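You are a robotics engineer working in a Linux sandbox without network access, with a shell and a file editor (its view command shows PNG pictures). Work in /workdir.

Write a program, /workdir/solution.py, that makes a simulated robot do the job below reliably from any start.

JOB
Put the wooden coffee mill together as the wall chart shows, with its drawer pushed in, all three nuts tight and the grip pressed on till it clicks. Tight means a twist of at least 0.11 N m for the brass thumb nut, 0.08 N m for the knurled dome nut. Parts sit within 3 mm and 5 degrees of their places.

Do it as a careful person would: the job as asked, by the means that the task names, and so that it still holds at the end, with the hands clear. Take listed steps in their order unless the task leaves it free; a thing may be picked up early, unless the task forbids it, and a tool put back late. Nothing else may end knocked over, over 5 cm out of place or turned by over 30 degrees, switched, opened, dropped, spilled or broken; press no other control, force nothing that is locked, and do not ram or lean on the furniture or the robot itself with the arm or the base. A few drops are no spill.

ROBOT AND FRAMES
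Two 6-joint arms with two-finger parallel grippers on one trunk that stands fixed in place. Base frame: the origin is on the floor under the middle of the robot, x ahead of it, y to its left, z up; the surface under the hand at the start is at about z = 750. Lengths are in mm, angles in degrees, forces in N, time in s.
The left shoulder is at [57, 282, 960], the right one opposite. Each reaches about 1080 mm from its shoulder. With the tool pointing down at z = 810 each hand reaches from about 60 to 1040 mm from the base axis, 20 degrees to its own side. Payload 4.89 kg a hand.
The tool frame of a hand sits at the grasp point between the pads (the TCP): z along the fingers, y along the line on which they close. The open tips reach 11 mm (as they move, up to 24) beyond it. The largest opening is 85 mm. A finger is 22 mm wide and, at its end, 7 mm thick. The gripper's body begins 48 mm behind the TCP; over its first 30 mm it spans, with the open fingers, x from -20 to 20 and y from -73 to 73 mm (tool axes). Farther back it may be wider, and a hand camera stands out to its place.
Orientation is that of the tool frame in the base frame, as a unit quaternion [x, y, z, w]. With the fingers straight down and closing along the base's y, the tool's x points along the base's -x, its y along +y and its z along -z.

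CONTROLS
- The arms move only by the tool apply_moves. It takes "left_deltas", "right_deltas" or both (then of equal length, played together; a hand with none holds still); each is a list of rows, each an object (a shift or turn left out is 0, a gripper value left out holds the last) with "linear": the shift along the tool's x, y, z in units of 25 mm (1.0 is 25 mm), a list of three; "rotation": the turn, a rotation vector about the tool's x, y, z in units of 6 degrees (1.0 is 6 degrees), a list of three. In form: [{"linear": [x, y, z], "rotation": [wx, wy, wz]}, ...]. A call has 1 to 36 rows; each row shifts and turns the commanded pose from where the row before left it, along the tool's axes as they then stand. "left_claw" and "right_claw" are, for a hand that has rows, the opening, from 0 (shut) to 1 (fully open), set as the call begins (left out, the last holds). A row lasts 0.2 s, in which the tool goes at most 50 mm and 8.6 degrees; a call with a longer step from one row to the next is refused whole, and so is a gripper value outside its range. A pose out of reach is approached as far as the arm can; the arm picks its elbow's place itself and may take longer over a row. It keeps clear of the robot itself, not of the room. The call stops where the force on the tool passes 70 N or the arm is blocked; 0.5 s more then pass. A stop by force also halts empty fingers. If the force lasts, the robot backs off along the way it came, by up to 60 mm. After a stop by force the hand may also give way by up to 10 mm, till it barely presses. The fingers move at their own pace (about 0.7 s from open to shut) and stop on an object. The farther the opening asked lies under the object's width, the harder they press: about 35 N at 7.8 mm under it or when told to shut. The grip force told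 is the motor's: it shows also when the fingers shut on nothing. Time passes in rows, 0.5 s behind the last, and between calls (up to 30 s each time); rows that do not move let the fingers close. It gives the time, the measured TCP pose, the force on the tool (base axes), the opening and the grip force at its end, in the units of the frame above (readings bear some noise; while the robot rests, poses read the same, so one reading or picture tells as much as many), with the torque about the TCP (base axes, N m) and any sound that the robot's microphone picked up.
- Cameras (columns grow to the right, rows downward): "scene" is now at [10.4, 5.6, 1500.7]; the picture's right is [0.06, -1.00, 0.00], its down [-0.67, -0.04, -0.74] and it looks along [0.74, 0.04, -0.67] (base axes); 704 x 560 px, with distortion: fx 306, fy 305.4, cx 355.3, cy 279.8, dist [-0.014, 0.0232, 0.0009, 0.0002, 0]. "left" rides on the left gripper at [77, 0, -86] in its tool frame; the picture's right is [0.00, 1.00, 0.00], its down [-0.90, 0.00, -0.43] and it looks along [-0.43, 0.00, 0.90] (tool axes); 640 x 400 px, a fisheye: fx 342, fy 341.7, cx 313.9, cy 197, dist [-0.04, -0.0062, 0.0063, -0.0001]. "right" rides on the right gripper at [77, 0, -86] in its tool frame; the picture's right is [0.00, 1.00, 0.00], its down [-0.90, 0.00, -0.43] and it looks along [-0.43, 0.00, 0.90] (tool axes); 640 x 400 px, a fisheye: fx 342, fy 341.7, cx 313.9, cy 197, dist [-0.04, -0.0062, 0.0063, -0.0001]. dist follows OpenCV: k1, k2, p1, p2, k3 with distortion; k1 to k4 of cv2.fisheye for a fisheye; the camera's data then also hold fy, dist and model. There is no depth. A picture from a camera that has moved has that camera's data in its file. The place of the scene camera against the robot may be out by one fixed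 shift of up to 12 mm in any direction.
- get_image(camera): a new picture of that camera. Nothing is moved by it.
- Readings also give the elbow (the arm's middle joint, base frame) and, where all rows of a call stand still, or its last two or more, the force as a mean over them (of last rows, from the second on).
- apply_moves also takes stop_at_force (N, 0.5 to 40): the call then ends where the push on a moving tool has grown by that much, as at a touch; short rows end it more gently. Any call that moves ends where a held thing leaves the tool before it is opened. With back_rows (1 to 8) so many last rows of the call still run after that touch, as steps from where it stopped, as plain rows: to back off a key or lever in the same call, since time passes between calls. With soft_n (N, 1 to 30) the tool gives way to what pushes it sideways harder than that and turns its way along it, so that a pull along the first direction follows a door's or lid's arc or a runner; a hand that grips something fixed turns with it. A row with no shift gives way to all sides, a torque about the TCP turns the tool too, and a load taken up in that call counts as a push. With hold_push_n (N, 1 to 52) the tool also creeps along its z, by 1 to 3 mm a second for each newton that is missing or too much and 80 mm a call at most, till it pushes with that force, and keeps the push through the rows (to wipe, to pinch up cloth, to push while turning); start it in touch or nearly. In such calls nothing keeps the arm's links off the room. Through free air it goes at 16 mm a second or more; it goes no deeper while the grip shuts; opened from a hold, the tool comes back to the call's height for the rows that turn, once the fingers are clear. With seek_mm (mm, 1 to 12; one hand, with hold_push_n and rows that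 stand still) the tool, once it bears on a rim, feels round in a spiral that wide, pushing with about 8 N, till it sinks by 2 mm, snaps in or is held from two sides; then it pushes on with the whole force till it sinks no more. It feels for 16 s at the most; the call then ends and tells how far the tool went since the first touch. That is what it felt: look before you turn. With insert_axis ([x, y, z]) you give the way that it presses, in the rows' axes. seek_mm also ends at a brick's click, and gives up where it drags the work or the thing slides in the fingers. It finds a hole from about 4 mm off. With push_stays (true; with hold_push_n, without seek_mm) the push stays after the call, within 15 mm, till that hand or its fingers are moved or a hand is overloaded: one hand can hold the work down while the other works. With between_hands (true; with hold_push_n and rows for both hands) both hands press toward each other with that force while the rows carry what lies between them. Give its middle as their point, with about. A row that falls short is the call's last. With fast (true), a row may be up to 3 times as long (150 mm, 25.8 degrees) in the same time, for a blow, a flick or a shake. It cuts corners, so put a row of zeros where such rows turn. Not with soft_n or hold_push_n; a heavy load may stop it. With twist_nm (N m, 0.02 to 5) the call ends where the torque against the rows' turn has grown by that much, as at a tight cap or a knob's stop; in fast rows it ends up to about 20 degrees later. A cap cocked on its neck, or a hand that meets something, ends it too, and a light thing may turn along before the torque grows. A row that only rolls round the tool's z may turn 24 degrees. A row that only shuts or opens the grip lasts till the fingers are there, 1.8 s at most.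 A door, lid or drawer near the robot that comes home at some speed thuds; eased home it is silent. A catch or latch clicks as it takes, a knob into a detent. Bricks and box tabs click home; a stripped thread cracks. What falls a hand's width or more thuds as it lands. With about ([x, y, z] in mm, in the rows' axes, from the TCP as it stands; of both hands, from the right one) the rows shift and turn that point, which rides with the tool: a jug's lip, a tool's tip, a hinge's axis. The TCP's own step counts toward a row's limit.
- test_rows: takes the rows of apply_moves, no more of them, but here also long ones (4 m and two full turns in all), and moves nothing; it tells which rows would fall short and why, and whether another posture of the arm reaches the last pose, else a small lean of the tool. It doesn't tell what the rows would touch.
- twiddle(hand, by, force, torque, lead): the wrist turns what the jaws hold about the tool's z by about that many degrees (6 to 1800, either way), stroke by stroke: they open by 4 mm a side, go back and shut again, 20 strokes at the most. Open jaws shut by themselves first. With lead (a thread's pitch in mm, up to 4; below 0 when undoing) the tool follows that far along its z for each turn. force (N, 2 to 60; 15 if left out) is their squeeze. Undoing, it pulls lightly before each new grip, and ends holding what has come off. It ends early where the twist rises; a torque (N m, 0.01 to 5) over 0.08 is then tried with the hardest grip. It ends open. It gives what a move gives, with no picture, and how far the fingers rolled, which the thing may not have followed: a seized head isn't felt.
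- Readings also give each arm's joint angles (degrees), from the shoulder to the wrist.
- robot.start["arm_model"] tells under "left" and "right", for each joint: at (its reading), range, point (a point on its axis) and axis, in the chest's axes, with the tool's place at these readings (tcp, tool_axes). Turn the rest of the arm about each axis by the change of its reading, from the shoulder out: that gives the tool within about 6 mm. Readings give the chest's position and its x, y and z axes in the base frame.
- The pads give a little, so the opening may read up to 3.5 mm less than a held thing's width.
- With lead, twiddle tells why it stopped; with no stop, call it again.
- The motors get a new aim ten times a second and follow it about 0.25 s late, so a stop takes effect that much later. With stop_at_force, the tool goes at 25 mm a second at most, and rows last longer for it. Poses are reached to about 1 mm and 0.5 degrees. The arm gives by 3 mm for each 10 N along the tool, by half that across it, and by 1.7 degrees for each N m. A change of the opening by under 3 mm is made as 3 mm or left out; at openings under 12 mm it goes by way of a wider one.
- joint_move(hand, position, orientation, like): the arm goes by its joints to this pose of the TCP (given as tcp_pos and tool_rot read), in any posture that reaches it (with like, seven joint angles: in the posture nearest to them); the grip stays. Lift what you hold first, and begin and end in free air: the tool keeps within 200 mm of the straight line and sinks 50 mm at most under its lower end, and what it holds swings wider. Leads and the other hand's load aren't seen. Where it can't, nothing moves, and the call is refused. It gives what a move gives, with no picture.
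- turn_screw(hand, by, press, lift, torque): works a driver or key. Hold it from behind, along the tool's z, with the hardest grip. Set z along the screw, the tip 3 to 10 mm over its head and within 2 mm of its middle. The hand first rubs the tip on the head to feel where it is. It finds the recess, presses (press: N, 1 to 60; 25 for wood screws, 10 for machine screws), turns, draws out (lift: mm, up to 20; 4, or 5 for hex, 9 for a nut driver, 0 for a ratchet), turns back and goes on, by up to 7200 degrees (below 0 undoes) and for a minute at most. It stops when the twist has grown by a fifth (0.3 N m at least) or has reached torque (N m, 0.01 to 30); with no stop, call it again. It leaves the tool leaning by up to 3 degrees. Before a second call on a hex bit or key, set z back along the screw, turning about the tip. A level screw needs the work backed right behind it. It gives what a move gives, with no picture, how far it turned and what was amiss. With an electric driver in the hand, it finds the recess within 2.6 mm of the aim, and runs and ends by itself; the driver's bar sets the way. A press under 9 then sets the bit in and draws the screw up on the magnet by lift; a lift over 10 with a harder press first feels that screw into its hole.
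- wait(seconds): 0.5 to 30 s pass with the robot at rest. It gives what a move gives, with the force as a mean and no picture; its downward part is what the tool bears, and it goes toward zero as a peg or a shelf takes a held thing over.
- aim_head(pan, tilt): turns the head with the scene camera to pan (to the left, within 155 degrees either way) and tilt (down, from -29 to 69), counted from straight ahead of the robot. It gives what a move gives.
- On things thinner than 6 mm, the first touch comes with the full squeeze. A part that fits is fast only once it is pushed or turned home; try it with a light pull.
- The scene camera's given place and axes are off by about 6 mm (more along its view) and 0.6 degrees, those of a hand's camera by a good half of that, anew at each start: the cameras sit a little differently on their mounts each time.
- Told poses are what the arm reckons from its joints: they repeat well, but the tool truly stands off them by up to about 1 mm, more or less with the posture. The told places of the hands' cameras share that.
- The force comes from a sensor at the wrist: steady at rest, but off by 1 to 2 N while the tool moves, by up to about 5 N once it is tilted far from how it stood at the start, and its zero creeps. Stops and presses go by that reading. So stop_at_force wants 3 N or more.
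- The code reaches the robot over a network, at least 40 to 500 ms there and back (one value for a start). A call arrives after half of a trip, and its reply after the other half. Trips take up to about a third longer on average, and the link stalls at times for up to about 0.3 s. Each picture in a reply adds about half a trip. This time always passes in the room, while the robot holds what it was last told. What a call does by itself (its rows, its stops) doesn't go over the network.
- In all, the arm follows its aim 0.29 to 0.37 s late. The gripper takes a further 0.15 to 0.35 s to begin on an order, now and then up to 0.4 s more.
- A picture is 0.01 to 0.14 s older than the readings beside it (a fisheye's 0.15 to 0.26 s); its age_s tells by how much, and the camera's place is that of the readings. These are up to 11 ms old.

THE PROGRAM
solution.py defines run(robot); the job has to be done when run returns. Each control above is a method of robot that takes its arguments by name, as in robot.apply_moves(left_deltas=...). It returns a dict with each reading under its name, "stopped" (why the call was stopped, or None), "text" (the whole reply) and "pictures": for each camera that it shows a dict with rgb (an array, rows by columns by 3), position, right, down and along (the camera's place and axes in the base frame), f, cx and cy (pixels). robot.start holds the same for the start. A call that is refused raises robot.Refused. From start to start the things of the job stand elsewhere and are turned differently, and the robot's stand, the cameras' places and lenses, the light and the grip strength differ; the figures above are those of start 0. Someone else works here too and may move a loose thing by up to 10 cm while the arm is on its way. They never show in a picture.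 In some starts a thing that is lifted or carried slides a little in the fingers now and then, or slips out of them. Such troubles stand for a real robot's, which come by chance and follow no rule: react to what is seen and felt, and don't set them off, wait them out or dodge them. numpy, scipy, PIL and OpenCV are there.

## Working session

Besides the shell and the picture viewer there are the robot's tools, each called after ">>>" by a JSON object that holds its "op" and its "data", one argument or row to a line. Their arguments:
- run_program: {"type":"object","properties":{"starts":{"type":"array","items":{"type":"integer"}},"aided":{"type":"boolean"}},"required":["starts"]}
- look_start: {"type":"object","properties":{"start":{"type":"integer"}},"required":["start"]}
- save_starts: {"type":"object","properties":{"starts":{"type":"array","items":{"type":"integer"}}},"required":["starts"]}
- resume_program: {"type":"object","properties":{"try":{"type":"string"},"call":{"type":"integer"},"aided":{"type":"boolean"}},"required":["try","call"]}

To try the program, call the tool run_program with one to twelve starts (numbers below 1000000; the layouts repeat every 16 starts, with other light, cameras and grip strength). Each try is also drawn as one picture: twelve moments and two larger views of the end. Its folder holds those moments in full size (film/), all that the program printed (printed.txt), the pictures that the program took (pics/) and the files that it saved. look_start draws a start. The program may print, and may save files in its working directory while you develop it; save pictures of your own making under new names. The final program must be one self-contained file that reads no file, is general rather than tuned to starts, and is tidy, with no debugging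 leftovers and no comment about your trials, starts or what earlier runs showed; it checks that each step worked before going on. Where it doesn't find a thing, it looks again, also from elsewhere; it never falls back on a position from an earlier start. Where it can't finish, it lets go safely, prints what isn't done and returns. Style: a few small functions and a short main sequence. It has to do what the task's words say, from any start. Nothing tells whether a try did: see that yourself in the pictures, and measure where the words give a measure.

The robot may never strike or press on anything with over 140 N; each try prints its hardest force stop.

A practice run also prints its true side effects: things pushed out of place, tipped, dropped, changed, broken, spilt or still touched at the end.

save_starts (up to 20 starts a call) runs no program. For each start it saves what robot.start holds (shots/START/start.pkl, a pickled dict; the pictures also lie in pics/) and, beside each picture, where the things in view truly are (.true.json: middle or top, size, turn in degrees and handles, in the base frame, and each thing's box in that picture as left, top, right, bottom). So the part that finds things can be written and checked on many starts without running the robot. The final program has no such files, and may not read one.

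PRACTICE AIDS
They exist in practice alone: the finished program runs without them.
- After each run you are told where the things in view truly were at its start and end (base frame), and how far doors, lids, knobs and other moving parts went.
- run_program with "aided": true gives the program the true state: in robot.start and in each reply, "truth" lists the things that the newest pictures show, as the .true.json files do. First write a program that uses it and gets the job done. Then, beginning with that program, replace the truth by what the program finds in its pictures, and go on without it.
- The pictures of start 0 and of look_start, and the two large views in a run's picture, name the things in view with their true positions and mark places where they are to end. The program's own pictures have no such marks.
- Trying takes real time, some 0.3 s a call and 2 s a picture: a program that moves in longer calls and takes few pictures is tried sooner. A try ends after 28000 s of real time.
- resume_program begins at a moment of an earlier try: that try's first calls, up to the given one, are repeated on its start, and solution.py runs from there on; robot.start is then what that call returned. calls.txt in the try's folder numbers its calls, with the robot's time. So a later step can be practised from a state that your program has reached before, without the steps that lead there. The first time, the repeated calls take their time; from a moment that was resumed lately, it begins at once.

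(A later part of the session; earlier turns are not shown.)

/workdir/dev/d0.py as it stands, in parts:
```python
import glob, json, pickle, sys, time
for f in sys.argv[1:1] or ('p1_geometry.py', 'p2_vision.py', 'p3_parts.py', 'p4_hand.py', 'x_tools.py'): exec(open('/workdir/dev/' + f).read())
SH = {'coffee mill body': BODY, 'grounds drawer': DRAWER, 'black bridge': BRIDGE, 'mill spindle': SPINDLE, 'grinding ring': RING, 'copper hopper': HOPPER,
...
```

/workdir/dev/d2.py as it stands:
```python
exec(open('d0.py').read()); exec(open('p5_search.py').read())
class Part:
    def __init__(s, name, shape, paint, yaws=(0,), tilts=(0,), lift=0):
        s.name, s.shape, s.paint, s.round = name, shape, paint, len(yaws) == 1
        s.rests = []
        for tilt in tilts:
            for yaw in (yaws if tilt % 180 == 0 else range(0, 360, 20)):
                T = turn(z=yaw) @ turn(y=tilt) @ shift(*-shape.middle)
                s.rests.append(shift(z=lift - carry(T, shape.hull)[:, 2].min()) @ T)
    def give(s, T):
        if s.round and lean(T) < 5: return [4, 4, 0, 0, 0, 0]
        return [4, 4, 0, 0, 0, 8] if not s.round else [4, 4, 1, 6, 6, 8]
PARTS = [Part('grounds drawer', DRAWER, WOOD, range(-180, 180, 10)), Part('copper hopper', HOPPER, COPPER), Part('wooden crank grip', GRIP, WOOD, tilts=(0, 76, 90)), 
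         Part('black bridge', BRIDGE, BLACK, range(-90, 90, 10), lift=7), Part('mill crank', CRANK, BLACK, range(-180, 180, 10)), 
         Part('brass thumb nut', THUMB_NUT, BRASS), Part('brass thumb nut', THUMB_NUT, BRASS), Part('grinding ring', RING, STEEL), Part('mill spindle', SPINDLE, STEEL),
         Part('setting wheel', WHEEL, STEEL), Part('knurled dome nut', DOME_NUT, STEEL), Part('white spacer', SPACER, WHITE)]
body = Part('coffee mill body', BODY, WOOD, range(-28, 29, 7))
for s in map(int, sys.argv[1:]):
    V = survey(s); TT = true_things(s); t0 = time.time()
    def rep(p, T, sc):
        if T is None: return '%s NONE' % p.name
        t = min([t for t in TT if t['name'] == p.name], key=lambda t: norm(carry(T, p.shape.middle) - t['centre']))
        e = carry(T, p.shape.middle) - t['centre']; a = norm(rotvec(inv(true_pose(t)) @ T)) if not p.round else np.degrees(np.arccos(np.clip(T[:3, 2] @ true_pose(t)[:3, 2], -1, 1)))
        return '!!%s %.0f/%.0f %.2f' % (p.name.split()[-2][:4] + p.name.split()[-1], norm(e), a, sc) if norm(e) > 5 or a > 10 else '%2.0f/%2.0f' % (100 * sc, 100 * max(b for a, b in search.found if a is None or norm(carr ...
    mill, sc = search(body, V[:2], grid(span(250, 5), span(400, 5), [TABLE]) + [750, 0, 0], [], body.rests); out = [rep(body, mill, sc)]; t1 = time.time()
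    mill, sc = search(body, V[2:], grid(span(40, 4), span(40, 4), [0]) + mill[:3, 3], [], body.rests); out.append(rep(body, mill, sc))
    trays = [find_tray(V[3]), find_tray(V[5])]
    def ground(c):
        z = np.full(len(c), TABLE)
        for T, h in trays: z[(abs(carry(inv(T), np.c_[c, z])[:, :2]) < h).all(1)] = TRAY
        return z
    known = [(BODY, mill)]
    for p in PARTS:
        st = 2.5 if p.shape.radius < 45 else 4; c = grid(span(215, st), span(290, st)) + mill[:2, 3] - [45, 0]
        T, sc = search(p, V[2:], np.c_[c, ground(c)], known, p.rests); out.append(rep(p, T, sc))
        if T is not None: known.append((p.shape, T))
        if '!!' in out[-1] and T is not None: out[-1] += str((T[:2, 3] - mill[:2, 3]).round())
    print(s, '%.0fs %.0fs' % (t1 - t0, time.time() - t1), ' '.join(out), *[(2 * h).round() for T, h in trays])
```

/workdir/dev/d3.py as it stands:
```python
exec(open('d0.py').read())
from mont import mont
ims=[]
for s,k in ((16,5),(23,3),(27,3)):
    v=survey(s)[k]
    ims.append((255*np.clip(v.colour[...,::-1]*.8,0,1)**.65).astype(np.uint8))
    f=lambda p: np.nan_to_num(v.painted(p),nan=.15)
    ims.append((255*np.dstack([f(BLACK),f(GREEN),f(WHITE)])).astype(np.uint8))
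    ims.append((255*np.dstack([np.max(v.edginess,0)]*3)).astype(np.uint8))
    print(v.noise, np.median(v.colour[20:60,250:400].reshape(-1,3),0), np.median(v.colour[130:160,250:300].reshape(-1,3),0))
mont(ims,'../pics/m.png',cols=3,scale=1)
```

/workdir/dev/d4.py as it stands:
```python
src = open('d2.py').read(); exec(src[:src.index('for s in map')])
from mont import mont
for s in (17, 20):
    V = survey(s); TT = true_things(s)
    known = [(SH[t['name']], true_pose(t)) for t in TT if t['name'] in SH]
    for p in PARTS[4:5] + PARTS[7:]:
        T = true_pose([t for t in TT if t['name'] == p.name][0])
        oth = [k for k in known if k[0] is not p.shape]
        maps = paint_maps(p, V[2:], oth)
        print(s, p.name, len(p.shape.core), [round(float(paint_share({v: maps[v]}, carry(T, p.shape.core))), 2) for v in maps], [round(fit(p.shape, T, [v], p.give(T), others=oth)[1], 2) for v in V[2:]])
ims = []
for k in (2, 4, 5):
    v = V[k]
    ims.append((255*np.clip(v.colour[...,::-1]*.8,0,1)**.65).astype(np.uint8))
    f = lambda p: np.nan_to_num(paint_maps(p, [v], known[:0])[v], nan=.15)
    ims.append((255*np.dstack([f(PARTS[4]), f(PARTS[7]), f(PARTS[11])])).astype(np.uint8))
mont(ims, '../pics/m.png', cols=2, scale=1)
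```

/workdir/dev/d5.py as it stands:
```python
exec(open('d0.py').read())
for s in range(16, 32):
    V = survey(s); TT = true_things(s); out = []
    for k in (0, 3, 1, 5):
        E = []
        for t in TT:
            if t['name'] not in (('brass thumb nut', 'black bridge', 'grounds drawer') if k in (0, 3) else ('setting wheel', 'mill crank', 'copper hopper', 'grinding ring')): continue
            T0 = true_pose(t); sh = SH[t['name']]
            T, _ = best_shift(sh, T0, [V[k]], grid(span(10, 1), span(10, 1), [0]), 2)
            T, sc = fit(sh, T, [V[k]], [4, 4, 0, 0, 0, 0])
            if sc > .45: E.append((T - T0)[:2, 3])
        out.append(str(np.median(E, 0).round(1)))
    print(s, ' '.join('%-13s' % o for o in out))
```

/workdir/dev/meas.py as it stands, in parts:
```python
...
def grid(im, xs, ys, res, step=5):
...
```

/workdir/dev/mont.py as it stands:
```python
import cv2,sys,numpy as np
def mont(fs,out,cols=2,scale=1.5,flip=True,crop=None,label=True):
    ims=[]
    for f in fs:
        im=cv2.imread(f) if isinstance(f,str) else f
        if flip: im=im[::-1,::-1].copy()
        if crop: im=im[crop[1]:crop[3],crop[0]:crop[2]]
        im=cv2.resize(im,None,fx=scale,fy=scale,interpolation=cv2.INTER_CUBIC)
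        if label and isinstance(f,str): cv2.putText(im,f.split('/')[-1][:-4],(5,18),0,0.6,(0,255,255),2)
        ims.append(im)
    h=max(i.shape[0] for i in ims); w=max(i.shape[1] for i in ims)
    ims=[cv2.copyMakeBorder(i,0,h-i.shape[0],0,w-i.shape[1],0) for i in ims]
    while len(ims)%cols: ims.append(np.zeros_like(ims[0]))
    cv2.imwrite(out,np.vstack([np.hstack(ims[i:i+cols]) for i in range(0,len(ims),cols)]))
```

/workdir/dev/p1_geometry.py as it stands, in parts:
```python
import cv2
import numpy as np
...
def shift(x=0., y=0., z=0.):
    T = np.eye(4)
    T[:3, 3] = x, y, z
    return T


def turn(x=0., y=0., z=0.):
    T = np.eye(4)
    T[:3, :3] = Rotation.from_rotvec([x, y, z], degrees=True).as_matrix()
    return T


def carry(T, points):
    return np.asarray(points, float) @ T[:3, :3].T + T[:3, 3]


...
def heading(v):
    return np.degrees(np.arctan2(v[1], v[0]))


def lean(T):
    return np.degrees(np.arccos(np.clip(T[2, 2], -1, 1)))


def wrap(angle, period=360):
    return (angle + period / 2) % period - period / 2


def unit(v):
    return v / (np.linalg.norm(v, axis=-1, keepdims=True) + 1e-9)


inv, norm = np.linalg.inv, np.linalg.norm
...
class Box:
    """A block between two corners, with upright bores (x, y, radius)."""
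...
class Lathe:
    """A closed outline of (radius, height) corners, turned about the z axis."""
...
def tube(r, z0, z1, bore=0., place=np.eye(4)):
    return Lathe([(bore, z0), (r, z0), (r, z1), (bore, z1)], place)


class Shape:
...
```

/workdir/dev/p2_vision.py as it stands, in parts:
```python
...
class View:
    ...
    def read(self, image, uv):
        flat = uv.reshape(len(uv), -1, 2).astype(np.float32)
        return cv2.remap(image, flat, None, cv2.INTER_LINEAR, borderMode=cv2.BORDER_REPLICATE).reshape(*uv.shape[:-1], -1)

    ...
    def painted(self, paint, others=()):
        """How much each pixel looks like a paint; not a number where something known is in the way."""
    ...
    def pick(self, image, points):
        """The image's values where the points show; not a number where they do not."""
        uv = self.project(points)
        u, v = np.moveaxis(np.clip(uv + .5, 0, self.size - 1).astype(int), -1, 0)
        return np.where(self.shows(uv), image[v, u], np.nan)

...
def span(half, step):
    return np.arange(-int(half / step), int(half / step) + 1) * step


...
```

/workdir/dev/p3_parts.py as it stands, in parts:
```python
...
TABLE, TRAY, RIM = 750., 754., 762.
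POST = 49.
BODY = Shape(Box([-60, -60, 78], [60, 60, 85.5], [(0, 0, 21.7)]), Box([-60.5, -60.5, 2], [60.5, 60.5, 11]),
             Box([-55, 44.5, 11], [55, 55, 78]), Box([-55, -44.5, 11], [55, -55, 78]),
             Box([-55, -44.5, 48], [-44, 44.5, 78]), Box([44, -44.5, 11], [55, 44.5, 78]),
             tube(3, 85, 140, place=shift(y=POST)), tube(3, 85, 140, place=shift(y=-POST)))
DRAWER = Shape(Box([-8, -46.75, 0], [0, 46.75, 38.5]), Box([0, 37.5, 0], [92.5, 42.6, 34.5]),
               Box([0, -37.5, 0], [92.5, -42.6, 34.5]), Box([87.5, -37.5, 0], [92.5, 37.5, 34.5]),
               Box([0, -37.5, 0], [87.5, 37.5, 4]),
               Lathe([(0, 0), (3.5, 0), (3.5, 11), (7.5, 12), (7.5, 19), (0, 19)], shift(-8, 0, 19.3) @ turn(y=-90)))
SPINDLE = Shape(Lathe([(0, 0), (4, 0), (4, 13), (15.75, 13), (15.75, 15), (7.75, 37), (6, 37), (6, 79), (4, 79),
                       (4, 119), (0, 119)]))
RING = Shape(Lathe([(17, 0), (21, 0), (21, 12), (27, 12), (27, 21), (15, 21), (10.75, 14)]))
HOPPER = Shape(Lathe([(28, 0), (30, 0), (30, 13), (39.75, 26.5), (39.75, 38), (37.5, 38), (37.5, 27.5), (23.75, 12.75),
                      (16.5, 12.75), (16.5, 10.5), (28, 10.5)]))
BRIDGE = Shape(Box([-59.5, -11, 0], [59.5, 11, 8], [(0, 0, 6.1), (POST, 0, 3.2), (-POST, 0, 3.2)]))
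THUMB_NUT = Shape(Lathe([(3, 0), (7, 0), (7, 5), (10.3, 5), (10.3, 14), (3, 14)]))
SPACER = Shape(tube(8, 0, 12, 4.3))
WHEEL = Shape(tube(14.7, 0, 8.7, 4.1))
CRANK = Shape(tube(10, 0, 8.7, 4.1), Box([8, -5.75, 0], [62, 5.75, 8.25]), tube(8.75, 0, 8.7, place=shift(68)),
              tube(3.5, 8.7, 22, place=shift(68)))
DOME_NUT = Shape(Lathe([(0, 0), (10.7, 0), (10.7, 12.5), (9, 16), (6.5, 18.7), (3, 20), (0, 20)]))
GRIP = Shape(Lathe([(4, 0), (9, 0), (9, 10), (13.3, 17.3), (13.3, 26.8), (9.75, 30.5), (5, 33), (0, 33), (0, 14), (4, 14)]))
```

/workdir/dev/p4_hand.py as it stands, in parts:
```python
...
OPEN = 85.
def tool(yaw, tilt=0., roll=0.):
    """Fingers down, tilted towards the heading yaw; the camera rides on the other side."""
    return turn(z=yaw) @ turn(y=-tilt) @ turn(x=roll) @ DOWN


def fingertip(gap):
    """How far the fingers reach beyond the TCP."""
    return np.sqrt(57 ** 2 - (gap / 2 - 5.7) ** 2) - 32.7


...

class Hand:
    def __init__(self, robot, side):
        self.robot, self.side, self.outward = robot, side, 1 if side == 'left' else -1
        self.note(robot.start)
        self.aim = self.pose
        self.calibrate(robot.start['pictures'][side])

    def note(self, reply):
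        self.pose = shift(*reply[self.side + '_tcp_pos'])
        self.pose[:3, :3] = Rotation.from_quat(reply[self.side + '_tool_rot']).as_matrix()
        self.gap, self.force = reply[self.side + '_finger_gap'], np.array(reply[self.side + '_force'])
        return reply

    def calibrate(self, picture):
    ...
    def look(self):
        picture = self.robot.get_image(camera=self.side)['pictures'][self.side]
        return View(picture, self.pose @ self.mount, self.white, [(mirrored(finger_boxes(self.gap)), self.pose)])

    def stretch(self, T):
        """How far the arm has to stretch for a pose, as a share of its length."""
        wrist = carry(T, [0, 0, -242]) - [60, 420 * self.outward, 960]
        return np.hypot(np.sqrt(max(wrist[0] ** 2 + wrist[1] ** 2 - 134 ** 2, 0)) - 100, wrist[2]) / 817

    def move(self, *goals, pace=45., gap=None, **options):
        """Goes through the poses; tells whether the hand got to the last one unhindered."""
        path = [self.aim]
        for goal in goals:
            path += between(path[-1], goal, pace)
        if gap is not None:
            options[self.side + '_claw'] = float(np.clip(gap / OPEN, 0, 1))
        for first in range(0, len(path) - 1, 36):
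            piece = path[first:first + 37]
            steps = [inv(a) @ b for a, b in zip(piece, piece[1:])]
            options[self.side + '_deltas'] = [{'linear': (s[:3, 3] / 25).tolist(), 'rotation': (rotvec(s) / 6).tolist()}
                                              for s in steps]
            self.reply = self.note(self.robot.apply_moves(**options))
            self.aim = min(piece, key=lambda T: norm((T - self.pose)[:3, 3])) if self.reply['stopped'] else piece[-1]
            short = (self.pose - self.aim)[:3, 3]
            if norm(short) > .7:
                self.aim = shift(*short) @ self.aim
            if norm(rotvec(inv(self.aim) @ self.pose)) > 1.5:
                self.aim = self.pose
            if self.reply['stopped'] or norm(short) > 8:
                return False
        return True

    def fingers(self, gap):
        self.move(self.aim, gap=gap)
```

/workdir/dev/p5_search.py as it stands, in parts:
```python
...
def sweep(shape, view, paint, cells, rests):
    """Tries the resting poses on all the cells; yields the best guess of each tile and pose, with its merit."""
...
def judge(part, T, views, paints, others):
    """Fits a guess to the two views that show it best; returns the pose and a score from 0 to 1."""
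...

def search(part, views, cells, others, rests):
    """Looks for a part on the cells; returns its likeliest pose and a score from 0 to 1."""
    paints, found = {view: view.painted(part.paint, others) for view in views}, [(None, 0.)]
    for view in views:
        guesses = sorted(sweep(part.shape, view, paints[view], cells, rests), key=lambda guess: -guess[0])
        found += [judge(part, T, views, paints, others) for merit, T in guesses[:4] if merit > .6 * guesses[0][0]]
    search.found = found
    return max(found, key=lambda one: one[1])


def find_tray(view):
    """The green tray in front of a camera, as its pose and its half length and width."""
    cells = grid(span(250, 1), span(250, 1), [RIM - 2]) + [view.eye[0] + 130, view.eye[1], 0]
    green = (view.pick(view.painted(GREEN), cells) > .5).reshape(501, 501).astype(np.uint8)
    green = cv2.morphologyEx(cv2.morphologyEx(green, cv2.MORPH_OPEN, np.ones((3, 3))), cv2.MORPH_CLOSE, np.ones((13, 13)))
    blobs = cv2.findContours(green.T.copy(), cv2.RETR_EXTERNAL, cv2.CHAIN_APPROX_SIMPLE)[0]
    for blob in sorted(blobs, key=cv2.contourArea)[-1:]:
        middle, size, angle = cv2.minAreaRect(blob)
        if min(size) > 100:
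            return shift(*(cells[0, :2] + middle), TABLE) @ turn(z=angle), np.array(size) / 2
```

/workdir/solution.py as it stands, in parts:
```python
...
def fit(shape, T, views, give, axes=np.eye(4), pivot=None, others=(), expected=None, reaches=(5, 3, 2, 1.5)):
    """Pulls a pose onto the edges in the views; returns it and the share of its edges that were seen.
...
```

```bash
cd /workdir; mkdir -p pics; python3 -c "
exec(open('dev/mont.py').read())
import glob
fs=sorted(glob.glob('runs/018_start28/pics/*.png')); print(fs)
mont([fs[-3],fs[-1],'runs/011_start11/spacer_a.png','runs/011_start11/thumb_a.png'][:2],'pics/m.png',2,1.2,False)
a=cv2.imread('pics/m.png')
b=np.hstack([cv2.resize(cv2.imread(f),(768,480),interpolation=cv2.INTER_AREA) for f in ['runs/011_start11/mill crank_a.png','runs/011_start11/wheel_c.png']])
cv2.imwrite('pics/m.png',np.vstack([a,b]))
"
```

```text
['runs/018_start28/pics/000_left.png', 'runs/018_start28/pics/000_right.png', 'runs/018_start28/pics/000_scene.png', 'runs/018_start28/pics/002_left.png', 'runs/018_start28/pics/004_left.png', 'runs/018_start28/pics/007_right.png', 'runs/018_start28/pics/009_right.png']
```

View /workdir/pics/m.png

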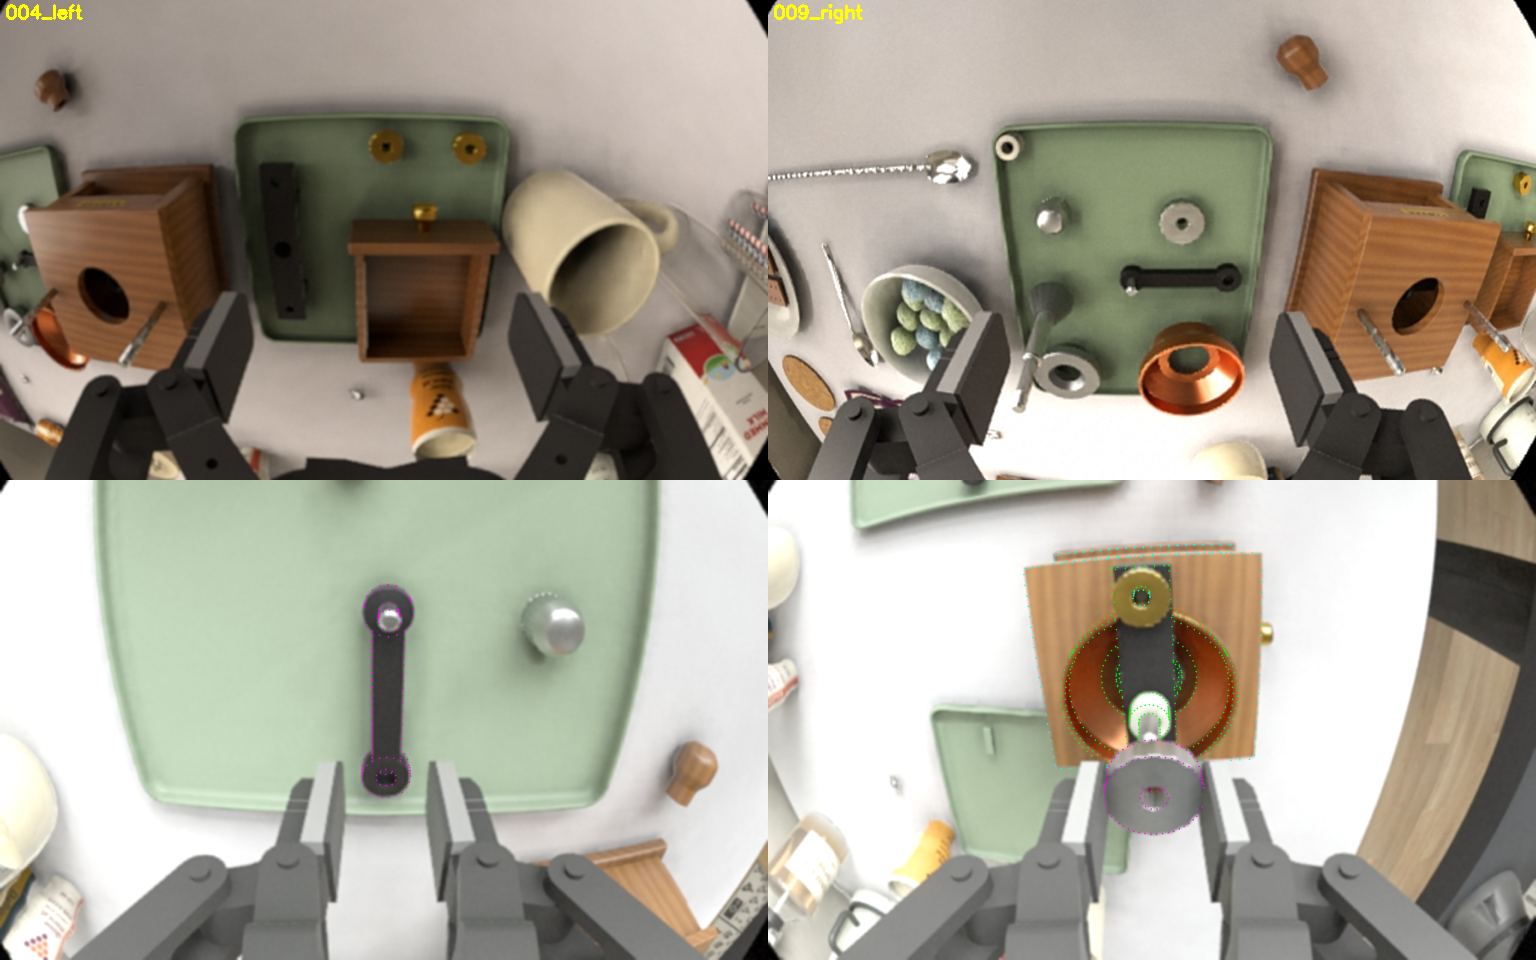

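```bash
cd /workdir/dev; mkdir -p old; mv e*.py m?.py cal?.py fing?.py geo0.py meas.py base.py d1.py d3.py d4.py d5.py mount11.pkl old/ 2>/dev/null
python3 - <<'E'
s=open('p3_parts.py').read()
s=s.replace('''SPINDLE = Shape(Lathe([(0, 0), (4, 0), (4, 13), (15.75, 13), (15.75, 15), (7.75, 37), (6, 37), (6, 79), (4, 79),
                       (4, 119), (0, 119)]))''','''SPINDLE = Shape(Lathe([(0, 0), (4, 0), (4, 13), (15.75, 13), (15.75, 15), (7.75, 37), (0, 37)]), tube(6, 36, 79),
                tube(4, 78, 119))''')
s+='''

class Part:
    """A loose part, and where it is: by itself (pose), on the mill (fitted, in the mill's frame) or neither.

    seat: its place on the mill; proud: how far above that it stays when it is only set on.
    band, width, spots: the heights between which it is held, its width there, and where that is.
    lies: the (tilt, lift)s in which it can rest, the usual one first; twins: the turns that leave it the same."""

    def __init__(self, name, shape, paint, seat, band, width, lies=((0, 0),), twins=range(0, 360, 15), spots=((0, 0),),
                 proud=0.):
        self.name, self.shape, self.paint, self.seat, self.proud = name, shape, paint, seat, proud
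        self.band, self.width, self.spots, self.lies = band, width, spots, lies
        self.twins, self.round = np.array([turn(z=a) for a in twins]), len(twins) > 2
        self.pose = self.fitted = None

    def resting(self, tilt, lift=0):
        """Its poses at one tilt on the ground, with its middle over the origin."""
        T = turn(y=tilt) @ shift(*-self.shape.middle)
        T = shift(z=lift - carry(T, self.shape.hull)[:, 2].min()) @ T
        step = (360 if tilt % 180 == 0 else 20) if self.round else 10
        return [turn(z=yaw) @ T for yaw in range(0, 360 if self.round else 360 // len(self.twins), step)]

    def give(self, T):
        """How far a guess at its pose may be corrected."""
        if 5 < lean(T) < 175:
            return [4, 4, 1, 6, 6, 8]
        return [4, 4, 0, 0, 0, 0 if self.round else 8]


def mill_parts():
    """The parts in the order of the wall chart."""
    across, any_way = turn(z=-90), ((0, 0), (180, 0), (90, 0))
    return [Part('drawer', DRAWER, WOOD, shift(-54.5, 0, 11), (20, 34.5), 5, twins=[0], spots=[(25, -40), (25, 40)]),
            Part('spindle', SPINDLE, STEEL, shift(z=54), (58, 79), 12, ((0, 0), (96.5, 0))),
            Part('grinding ring', RING, STEEL, shift(z=74), (12, 21), 54, any_way),
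            Part('hopper', HOPPER, COPPER, shift(z=86), (26.5, 38), 79.5, ((0, 0), (180, 0), (70, 0))),
            Part('bridge', BRIDGE, BLACK, shift(z=124) @ across, (0, 8), 22, ((0, 7), (0, 0)), [0, 180]),
            Part('left thumb nut', THUMB_NUT, BRASS, shift(0, POST, 132), (5, 14), 20.6, any_way, proud=5.5),
            Part('right thumb nut', THUMB_NUT, BRASS, shift(0, -POST, 132), (5, 14), 20.6, any_way, proud=5.5),
            Part('spacer', SPACER, WHITE, shift(z=134), (0, 12), 16, ((0, 0), (90, 0))),
            Part('setting wheel', WHEEL, STEEL, shift(z=146), (0, 8.7), 29.4, ((0, 0), (90, 0))),
            Part('crank', CRANK, BLACK, shift(z=155) @ turn(z=-15), (0, 8.25), 11.5, twins=[0], spots=[(24, 0), (36, 0)]),
            Part('dome nut', DOME_NUT, STEEL, shift(z=164), (0, 12.5), 21.4, ((0, 0), (90, 0)), proud=8.7),
            Part('grip', GRIP, WOOD, None, (17.3, 26.8), 26.6, ((90, 0), (76, 0), (0, 0), (180, 0)), proud=8.)]
'''
open('p3_parts.py','w').write(s)

s=open('p4_hand.py').read()
s=s.replace('''class Hand:
    def __init__(self, robot, side):
        self.robot, self.side, self.outward = robot, side, 1 if side == 'left' else -1
        self.note(robot.start)
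        self.aim = self.pose
''','''class Mishap(Exception):
    """A step went wrong in a way that another try may mend."""


class Hand:
    """One arm with its camera. load is the part that it holds, held that part's pose in the tool frame."""

    def __init__(self, robot, side):
        self.robot, self.side, self.outward = robot, side, 1 if side == 'left' else -1
        self.load, self.held, self.heard = None, None, ''
        self.note(robot.start)
        self.aim = self.pose
''')
s=s.replace('''np.array(reply[self.side + '_force'])
        return reply''','''np.array(reply[self.side + '_force'])
        self.heard += ' '.join(line for line in reply['text'].splitlines() if 'heard' in line)
        return reply''')
s=s.replace('''        wrist = carry(T, [0, 0, -242]) - [60, 420 * self.outward, 960]
        return np.hypot(np.sqrt(max(wrist[0] ** 2 + wrist[1] ** 2 - 134 ** 2, 0)) - 100, wrist[2]) / 817
''','''        x, y, z = np.moveaxis(T[..., :3, 3] - 242 * T[..., :3, 2] - [60, 420 * self.outward, 960], -1, 0)
        return np.hypot(np.sqrt(np.maximum(x ** 2 + y ** 2 - 134 ** 2, 0)) - 100, z) / 817

    def within_reach(self, T):
        """The pose, drawn in towards the shoulder as far as need be."""
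        while self.stretch(T) > .985:
            T = shift(*5 * unit([60, 420 * self.outward, 960] - T[:3, 3])) @ T
        return T
''')
s=s.replace('''            if self.reply['stopped'] or norm(short) > 8:
                return False
        return True

    def fingers(self, gap):
        self.move(self.aim, gap=gap)
''','''            if self.load and self.gap < self.load.width - min(4.5, self.load.width / 2):
                part = self.give_up_load()
                raise Mishap(f'the {part.name} slipped out of the fingers')
            if self.reply['stopped'] or norm(short) > 8:
                return False
        return True

    def fingers(self, gap):
        self.move(self.aim, gap=gap)

    def give_up_load(self):
        part, self.load = self.load, None
        part.pose = self.pose @ self.held
        return part
''')
open('p4_hand.py','w').write(s)

s=open('p5_search.py').read()
s=s.replace('''def search(part, views, cells, others, rests):
    """Looks for a part on the cells; returns its likeliest pose and a score from 0 to 1."""
    paints, found = {view: view.painted(part.paint, others) for view in views}, [(None, 0.)]
    for view in views:
        guesses = sorted(sweep(part.shape, view, paints[view], cells, rests), key=lambda guess: -guess[0])
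        found += [judge(part, T, views, paints, others) for merit, T in guesses[:4] if merit > .6 * guesses[0][0]]
    search.found = found
    return max(found, key=lambda one: one[1])
''','''def search(part, views, cells, others, rests, hunches=()):
    """Looks for a part on the cells; returns (pose, score from 0 to 1)s, the likeliest first."""
    paints, tries = {view: view.painted(part.paint, others) for view in views}, list(hunches)
    for view in views:
        guesses = sorted(sweep(part.shape, view, paints[view], cells, rests), key=lambda guess: -guess[0])
        tries += [T for merit, T in guesses[:4] if merit > .6 * guesses[0][0]]
    return sorted([(None, 0.)] + [judge(part, T, views, paints, others) for T in tries], key=lambda one: -one[1])
''')
s=s.replace('''"""The green tray in front of a camera, as its pose and its half length and width."""''','''"""The green tray in front of a camera, as its shape and pose."""''')
s=s.replace('''            return shift(*(cells[0, :2] + middle), TABLE) @ turn(z=angle), np.array(size) / 2
''','''            x, y = np.array(size) / 2
            rims = [Box([s * (x - 3.5), -y, 0], [s * x, y, RIM - TABLE]) for s in (-1, 1)]
            rims += [Box([-x, s * (y - 3.5), 0], [x, s * y, RIM - TABLE]) for s in (-1, 1)]
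            return Shape(Box([-x, -y, 0], [x, y, TRAY - TABLE]), *rims), shift(*(cells[0, :2] + middle), TABLE) @ turn(z=angle)
''')
open('p5_search.py','w').write(s)
E
cat > p6_bench.py <<'E'

# ---------------------------------------------------------------- what stands where

SURE, LIKELY = .4, .25


class Bench:
    """The hands and all that is known of the table. Fitted parts go with the mill."""

    def __init__(self, robot):
        self.hands = self.left, self.right = Hand(robot, 'left'), Hand(robot, 'right')
        self.mill, self.parts = Part('body', BODY, WOOD, None, None, 0, twins=[0]), mill_parts()
        self.trays, self.bumps, self.first_views, self.first_poses = [], [], [], {}

    def things(self, *but):
        """The (shape, pose)s of the mill and of the parts that are not in a hand."""
        found = [(part, part.pose if part.fitted is None else self.mill.pose @ part.fitted)
                 for part in (self.mill, *self.parts)]
        return [(part.shape, T) for part, T in found if T is not None and part not in but]

    def on_tray(self, points):
        inside = np.zeros(len(points), bool)
        for shape, T in self.trays:
            inside |= (abs(carry(inv(T), points)[:, :2]) < shape.hull.max(0)[:2]).all(1)
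        return inside

    def known_ground(self, points):
        """Which points lie on, between or before the trays, where no stray things stand."""
        (left, _), (right, _) = corners = [(carry(T, shape.hull), T) for shape, T in self.trays]
        far = np.where(points[..., 1] > left[:, 1].min(), left[:, 0].max(), right[:, 0].max())
        front = min(left[:, 0].min(), right[:, 0].min())
        within = (points[..., 1] < left[:, 1].max()) & (points[..., 1] > right[:, 1].min()) & (points[..., 0] < far)
        return within | (points[..., 0] < front - 10)

    def cells(self, centre, half, step):
        """Points on the ground round a centre."""
        points = grid(span(half, step), span(half, step), [TABLE]) + [*centre[:2], 0]
        points[self.on_tray(points), 2] = TRAY
        return points

    def nearer_hand(self, T):
        return self.left if T[1, 3] > self.mill.pose[1, 3] else self.right

    def other(self, hand):
        return self.right if hand is self.left else self.left

    def find_mill(self, views, centre, half, yaws=span(30, 7.5), others=()):
        rests = [turn(z=yaw) for yaw in yaws]
        T, score = search(self.mill, views, grid(span(half, 5), span(half, 5), [TABLE]) + [*centre[:2], 0], others, rests)[0]
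        if score > LIKELY:
            self.mill.pose = T
        return score > LIKELY

    def check_mill(self, hand, view):
        """Corrects the mill's pose by a view of this hand; tells whether it stood where it was thought to."""
        load = [(hand.load.shape, hand.pose @ hand.held)] if hand.load else []
        T, score = fit(BODY, self.mill.pose, [view], [3, 3, 0, 0, 0, 3], others=self.things(self.mill) + load)
        if score > SURE:
            self.mill.pose = T
            return True
        was = self.mill.pose
        if not self.find_mill([view, self.other(hand).look()], was[:3, 3], 130, heading(was[:3, 0]) + span(45, 7.5), load):
            raise Mishap('the mill is not where it was')
        return norm((self.mill.pose - was)[:3, 3]) < 5

    def find(self, part, views, cells, hunches=(), enough=SURE):
        """Looks for a loose part, passing over look-alikes that have been there from the beginning."""
        others, best = self.things(part), (None, 0.)
        for lies in (part.lies[:1], part.lies[1:]):
            rests = [T for lie in lies for T in part.resting(*lie)]
            for T, score in search(part, views, cells, others, rests, hunches)[:3] if rests and best[1] < enough else []:
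                best = max(best, (T, score - self.fixture(part, T) if score > LIKELY else 0), key=lambda one: one[1])
        if best[1] > LIKELY:
            part.pose = best[0]
        return best[1] > LIKELY

    def fixture(self, part, T):
        """How well a pose away from all the parts' first places fits the first views, too."""
        middle = carry(T, part.shape.middle)
        if not self.first_poses or min(norm(middle - place) for place in self.first_poses) < 20:
            return 0.
        return judge(part, T, self.first_views, {view: view.painted(part.paint) for view in self.first_views}, [])[1]

    def free_spot(self, hand, part):
        """A bare place before the tray on this hand's side, well away from other things."""
        shape, T = self.trays[hand is self.right]
        spots = grid(span(40, 20), span(80, 20), [TABLE]) + [carry(T, shape.hull)[:, 0].min() - 100, T[1, 3] + 60 * hand.outward, 0]
        patches = spots[:, None] + grid(span(40, 5), span(40, 5), [0])
        bare = np.fmax.reduce([view.pick(view.painted(BARE), patches) for view in self.first_views])
        room = np.min([norm(spots - carry(T, shape.middle), axis=1) - shape.radius for shape, T in self.things(part)], 0)
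        merit = 20 * (bare > .3).mean(1) + np.minimum(room, 80) / 20 - norm(spots - spots.mean(0), axis=1) / 200
        return shift(*spots[merit.argmax()])
E
cat > p7_plan.py <<'E'

# ---------------------------------------------------------------- choosing how to hold a part

TOO_HARD = 60


def opening(part):
    return min(OPEN, part.width + 9)


def hand_points(part):
    """Points on those faces of the hand that can point down, as it opens and shuts on a part."""
    inner, outer, tip = part.width / 2, opening(part) / 2, fingertip(part.width)
    boxes = [([-11, inner, tip - 20], [11, outer + 7.5, tip], 4), ([-13, inner, tip - 40], [13, outer + 14, tip - 18], 6),
             ([-20, inner, -60], [20, outer + 34, tip - 38], 7), ([-20, 0, -78], [20, min(73, outer + 45), -48], 6),
             ([-42, 0, -160], [42, 45, -78], 14), ([20, 0, -120], [100, 22, -76], 8), ([-60, 0, -300], [60, 70, -160], 35)]
    found = []
    for lo, hi, step in boxes:
        points = grid(*[np.linspace(a, b, int((b - a) / step) + 2) for a, b in zip(lo, hi)])
        found.append(points[(points[:, 0] == lo[0]) | (points[:, 0] == hi[0]) | (points[:, 2] == hi[2])])
    return np.vstack(found + [points * [1, -1, 1] for points in found])


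def relief(things, corner):
    """How high the things stand, on a millimetre grid that begins at the corner."""
    heights = np.full((700, 700), TABLE, np.float32)
    hulls = [carry(T, piece.hull) for shape, T in things for piece in shape.pieces]
    for hull in sorted(hulls, key=lambda hull: hull[:, 2].max()):
        cv2.fillConvexPoly(heights, cv2.convexHull((hull[:, :2] - corner).round().astype(np.int32)), hull[:, 2].max())
    return heights


def hindrance(bench, hand, part, poses):
    """What speaks against coming straight down to each of the tool poses with this part."""
    flat = poses.reshape(-1, 4, 4)
    yaw, leaning = wrap(heading(flat[:, :3, 1].T) - 90), np.degrees(np.arccos(np.clip(-flat[:, 2, 2], -1, 1)))
    cost = leaning / 25 + np.maximum(leaning - 45, 0) / 8 + abs(yaw + 45 * hand.outward) / 200
    cost += 1000 * np.maximum(hand.stretch(shift(z=70) @ flat) - .97, 0)
    cost[(abs(yaw) > 140) | (leaning > 68) | (abs(flat[:, 2, 1]) > .17)] = np.inf
    corner, points = flat[0, :2, 3] - 350, hand_points(part).astype(np.float32)
    heights = relief(bench.things(part) + bench.trays + bench.bumps, corner)
    layers = [(cv2.dilate(heights, cv2.getStructuringElement(cv2.MORPH_ELLIPSE, (2 * wide + 1,) * 2)) + up, weight)
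              for wide, up, weight in ((1, .5, 200), (2, 1, 10), (4, 1.5, 3), (8, 2.5, 1))]
    unknown = ~bench.known_ground(grid(np.arange(700), np.arange(700)) + corner).reshape(700, 700).T
    layers.append((unknown * (TABLE + 100), 2))
    for some in np.array_split(np.flatnonzero(cost < TOO_HARD), 30):
        placed = points @ flat[some, :3, :3].transpose(0, 2, 1) + flat[some, None, :3, 3]
        cell = np.clip(placed[..., :2] - corner + .5, 0, 699).astype(int) @ [1, 700]
        for layer, weight in layers:
            cost[some] += weight * np.clip((layer.ravel()[cell] - placed[..., 2]).max(1) / 1.5, 0, 1)
    return cost.reshape(poses.shape[:-2])


def holds(part):
    """Tool poses in a part's frame that grasp it, and how poor a grasp each one is."""
    (low, high), tip = part.band, fingertip(part.width)
    yaws, tilts = (0, 180)[:1 + (len(part.twins) < 2)], (0, 15, -15, 25, -25, 35, -35, 45, -45, 60, -60, 90, -90, 135, -135)
    found, cost = [], []
    for (x, y), yaw, tilt, aside, deep in product(part.spots, yaws, tilts, (0, -6, 6), np.arange(-4, (high - low) / 2 + 6, 1.2)):
        hold = shift(x, y, (low + high) / 2) @ tool(yaw, tilt) @ shift(aside, 0, deep - tip)
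        touch = carry(inv(hold), grid([x], [y], np.linspace(low, high, 20)))
        overlap = (high - low) * np.clip(np.minimum(11 - abs(touch[:, 0]), tip - touch[:, 2]) / 3, 0, 1).mean()
        if overlap > 1.4:
            found.append(hold)
            cost.append(16 / overlap + abs(aside) / 4 + deep / 30 + (abs(x) > 30))
    return np.array(found), np.array(cost)


def level(part):
    """A part's pose; a round one is spun about its axis till its y axis is level."""
    T = part.pose
    return shift(*T[:3, 3]) @ turn(z=heading(T[:3, 2]) * (1 < lean(T) < 179)) @ turn(y=lean(T)) if part.round else T


def plan_grasp(bench, hand, part, targets):
    """The best tool pose to take a part in, so that it can be set down at one of the targets, and its cost."""
    grips, cost = holds(part)
    picks = level(part) @ part.twins[:, None] @ grips
    cost = cost + hindrance(bench, hand, part, picks) + (2 - picks[..., :3, 1] @ hand.aim[:3, 1]) / 4
    usable = np.flatnonzero(cost.min(0) < TOO_HARD)
    if not len(usable):
        return None, np.inf
    puts = hindrance(bench, hand, part, np.array(targets)[:, None] @ grips[usable])
    picks, cost = picks[:, usable], cost[:, usable] + puts.min(0)
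    return picks.reshape(-1, 4, 4)[cost.argmin()], cost.min()
E
sed -i 's/^import cv2/from itertools import product\n\nimport cv2/' p1_geometry.py; head -5 p1_geometry.py
```

```text
from itertools import product

import cv2
import numpy as np
from scipy.spatial.transform import Rotation
```

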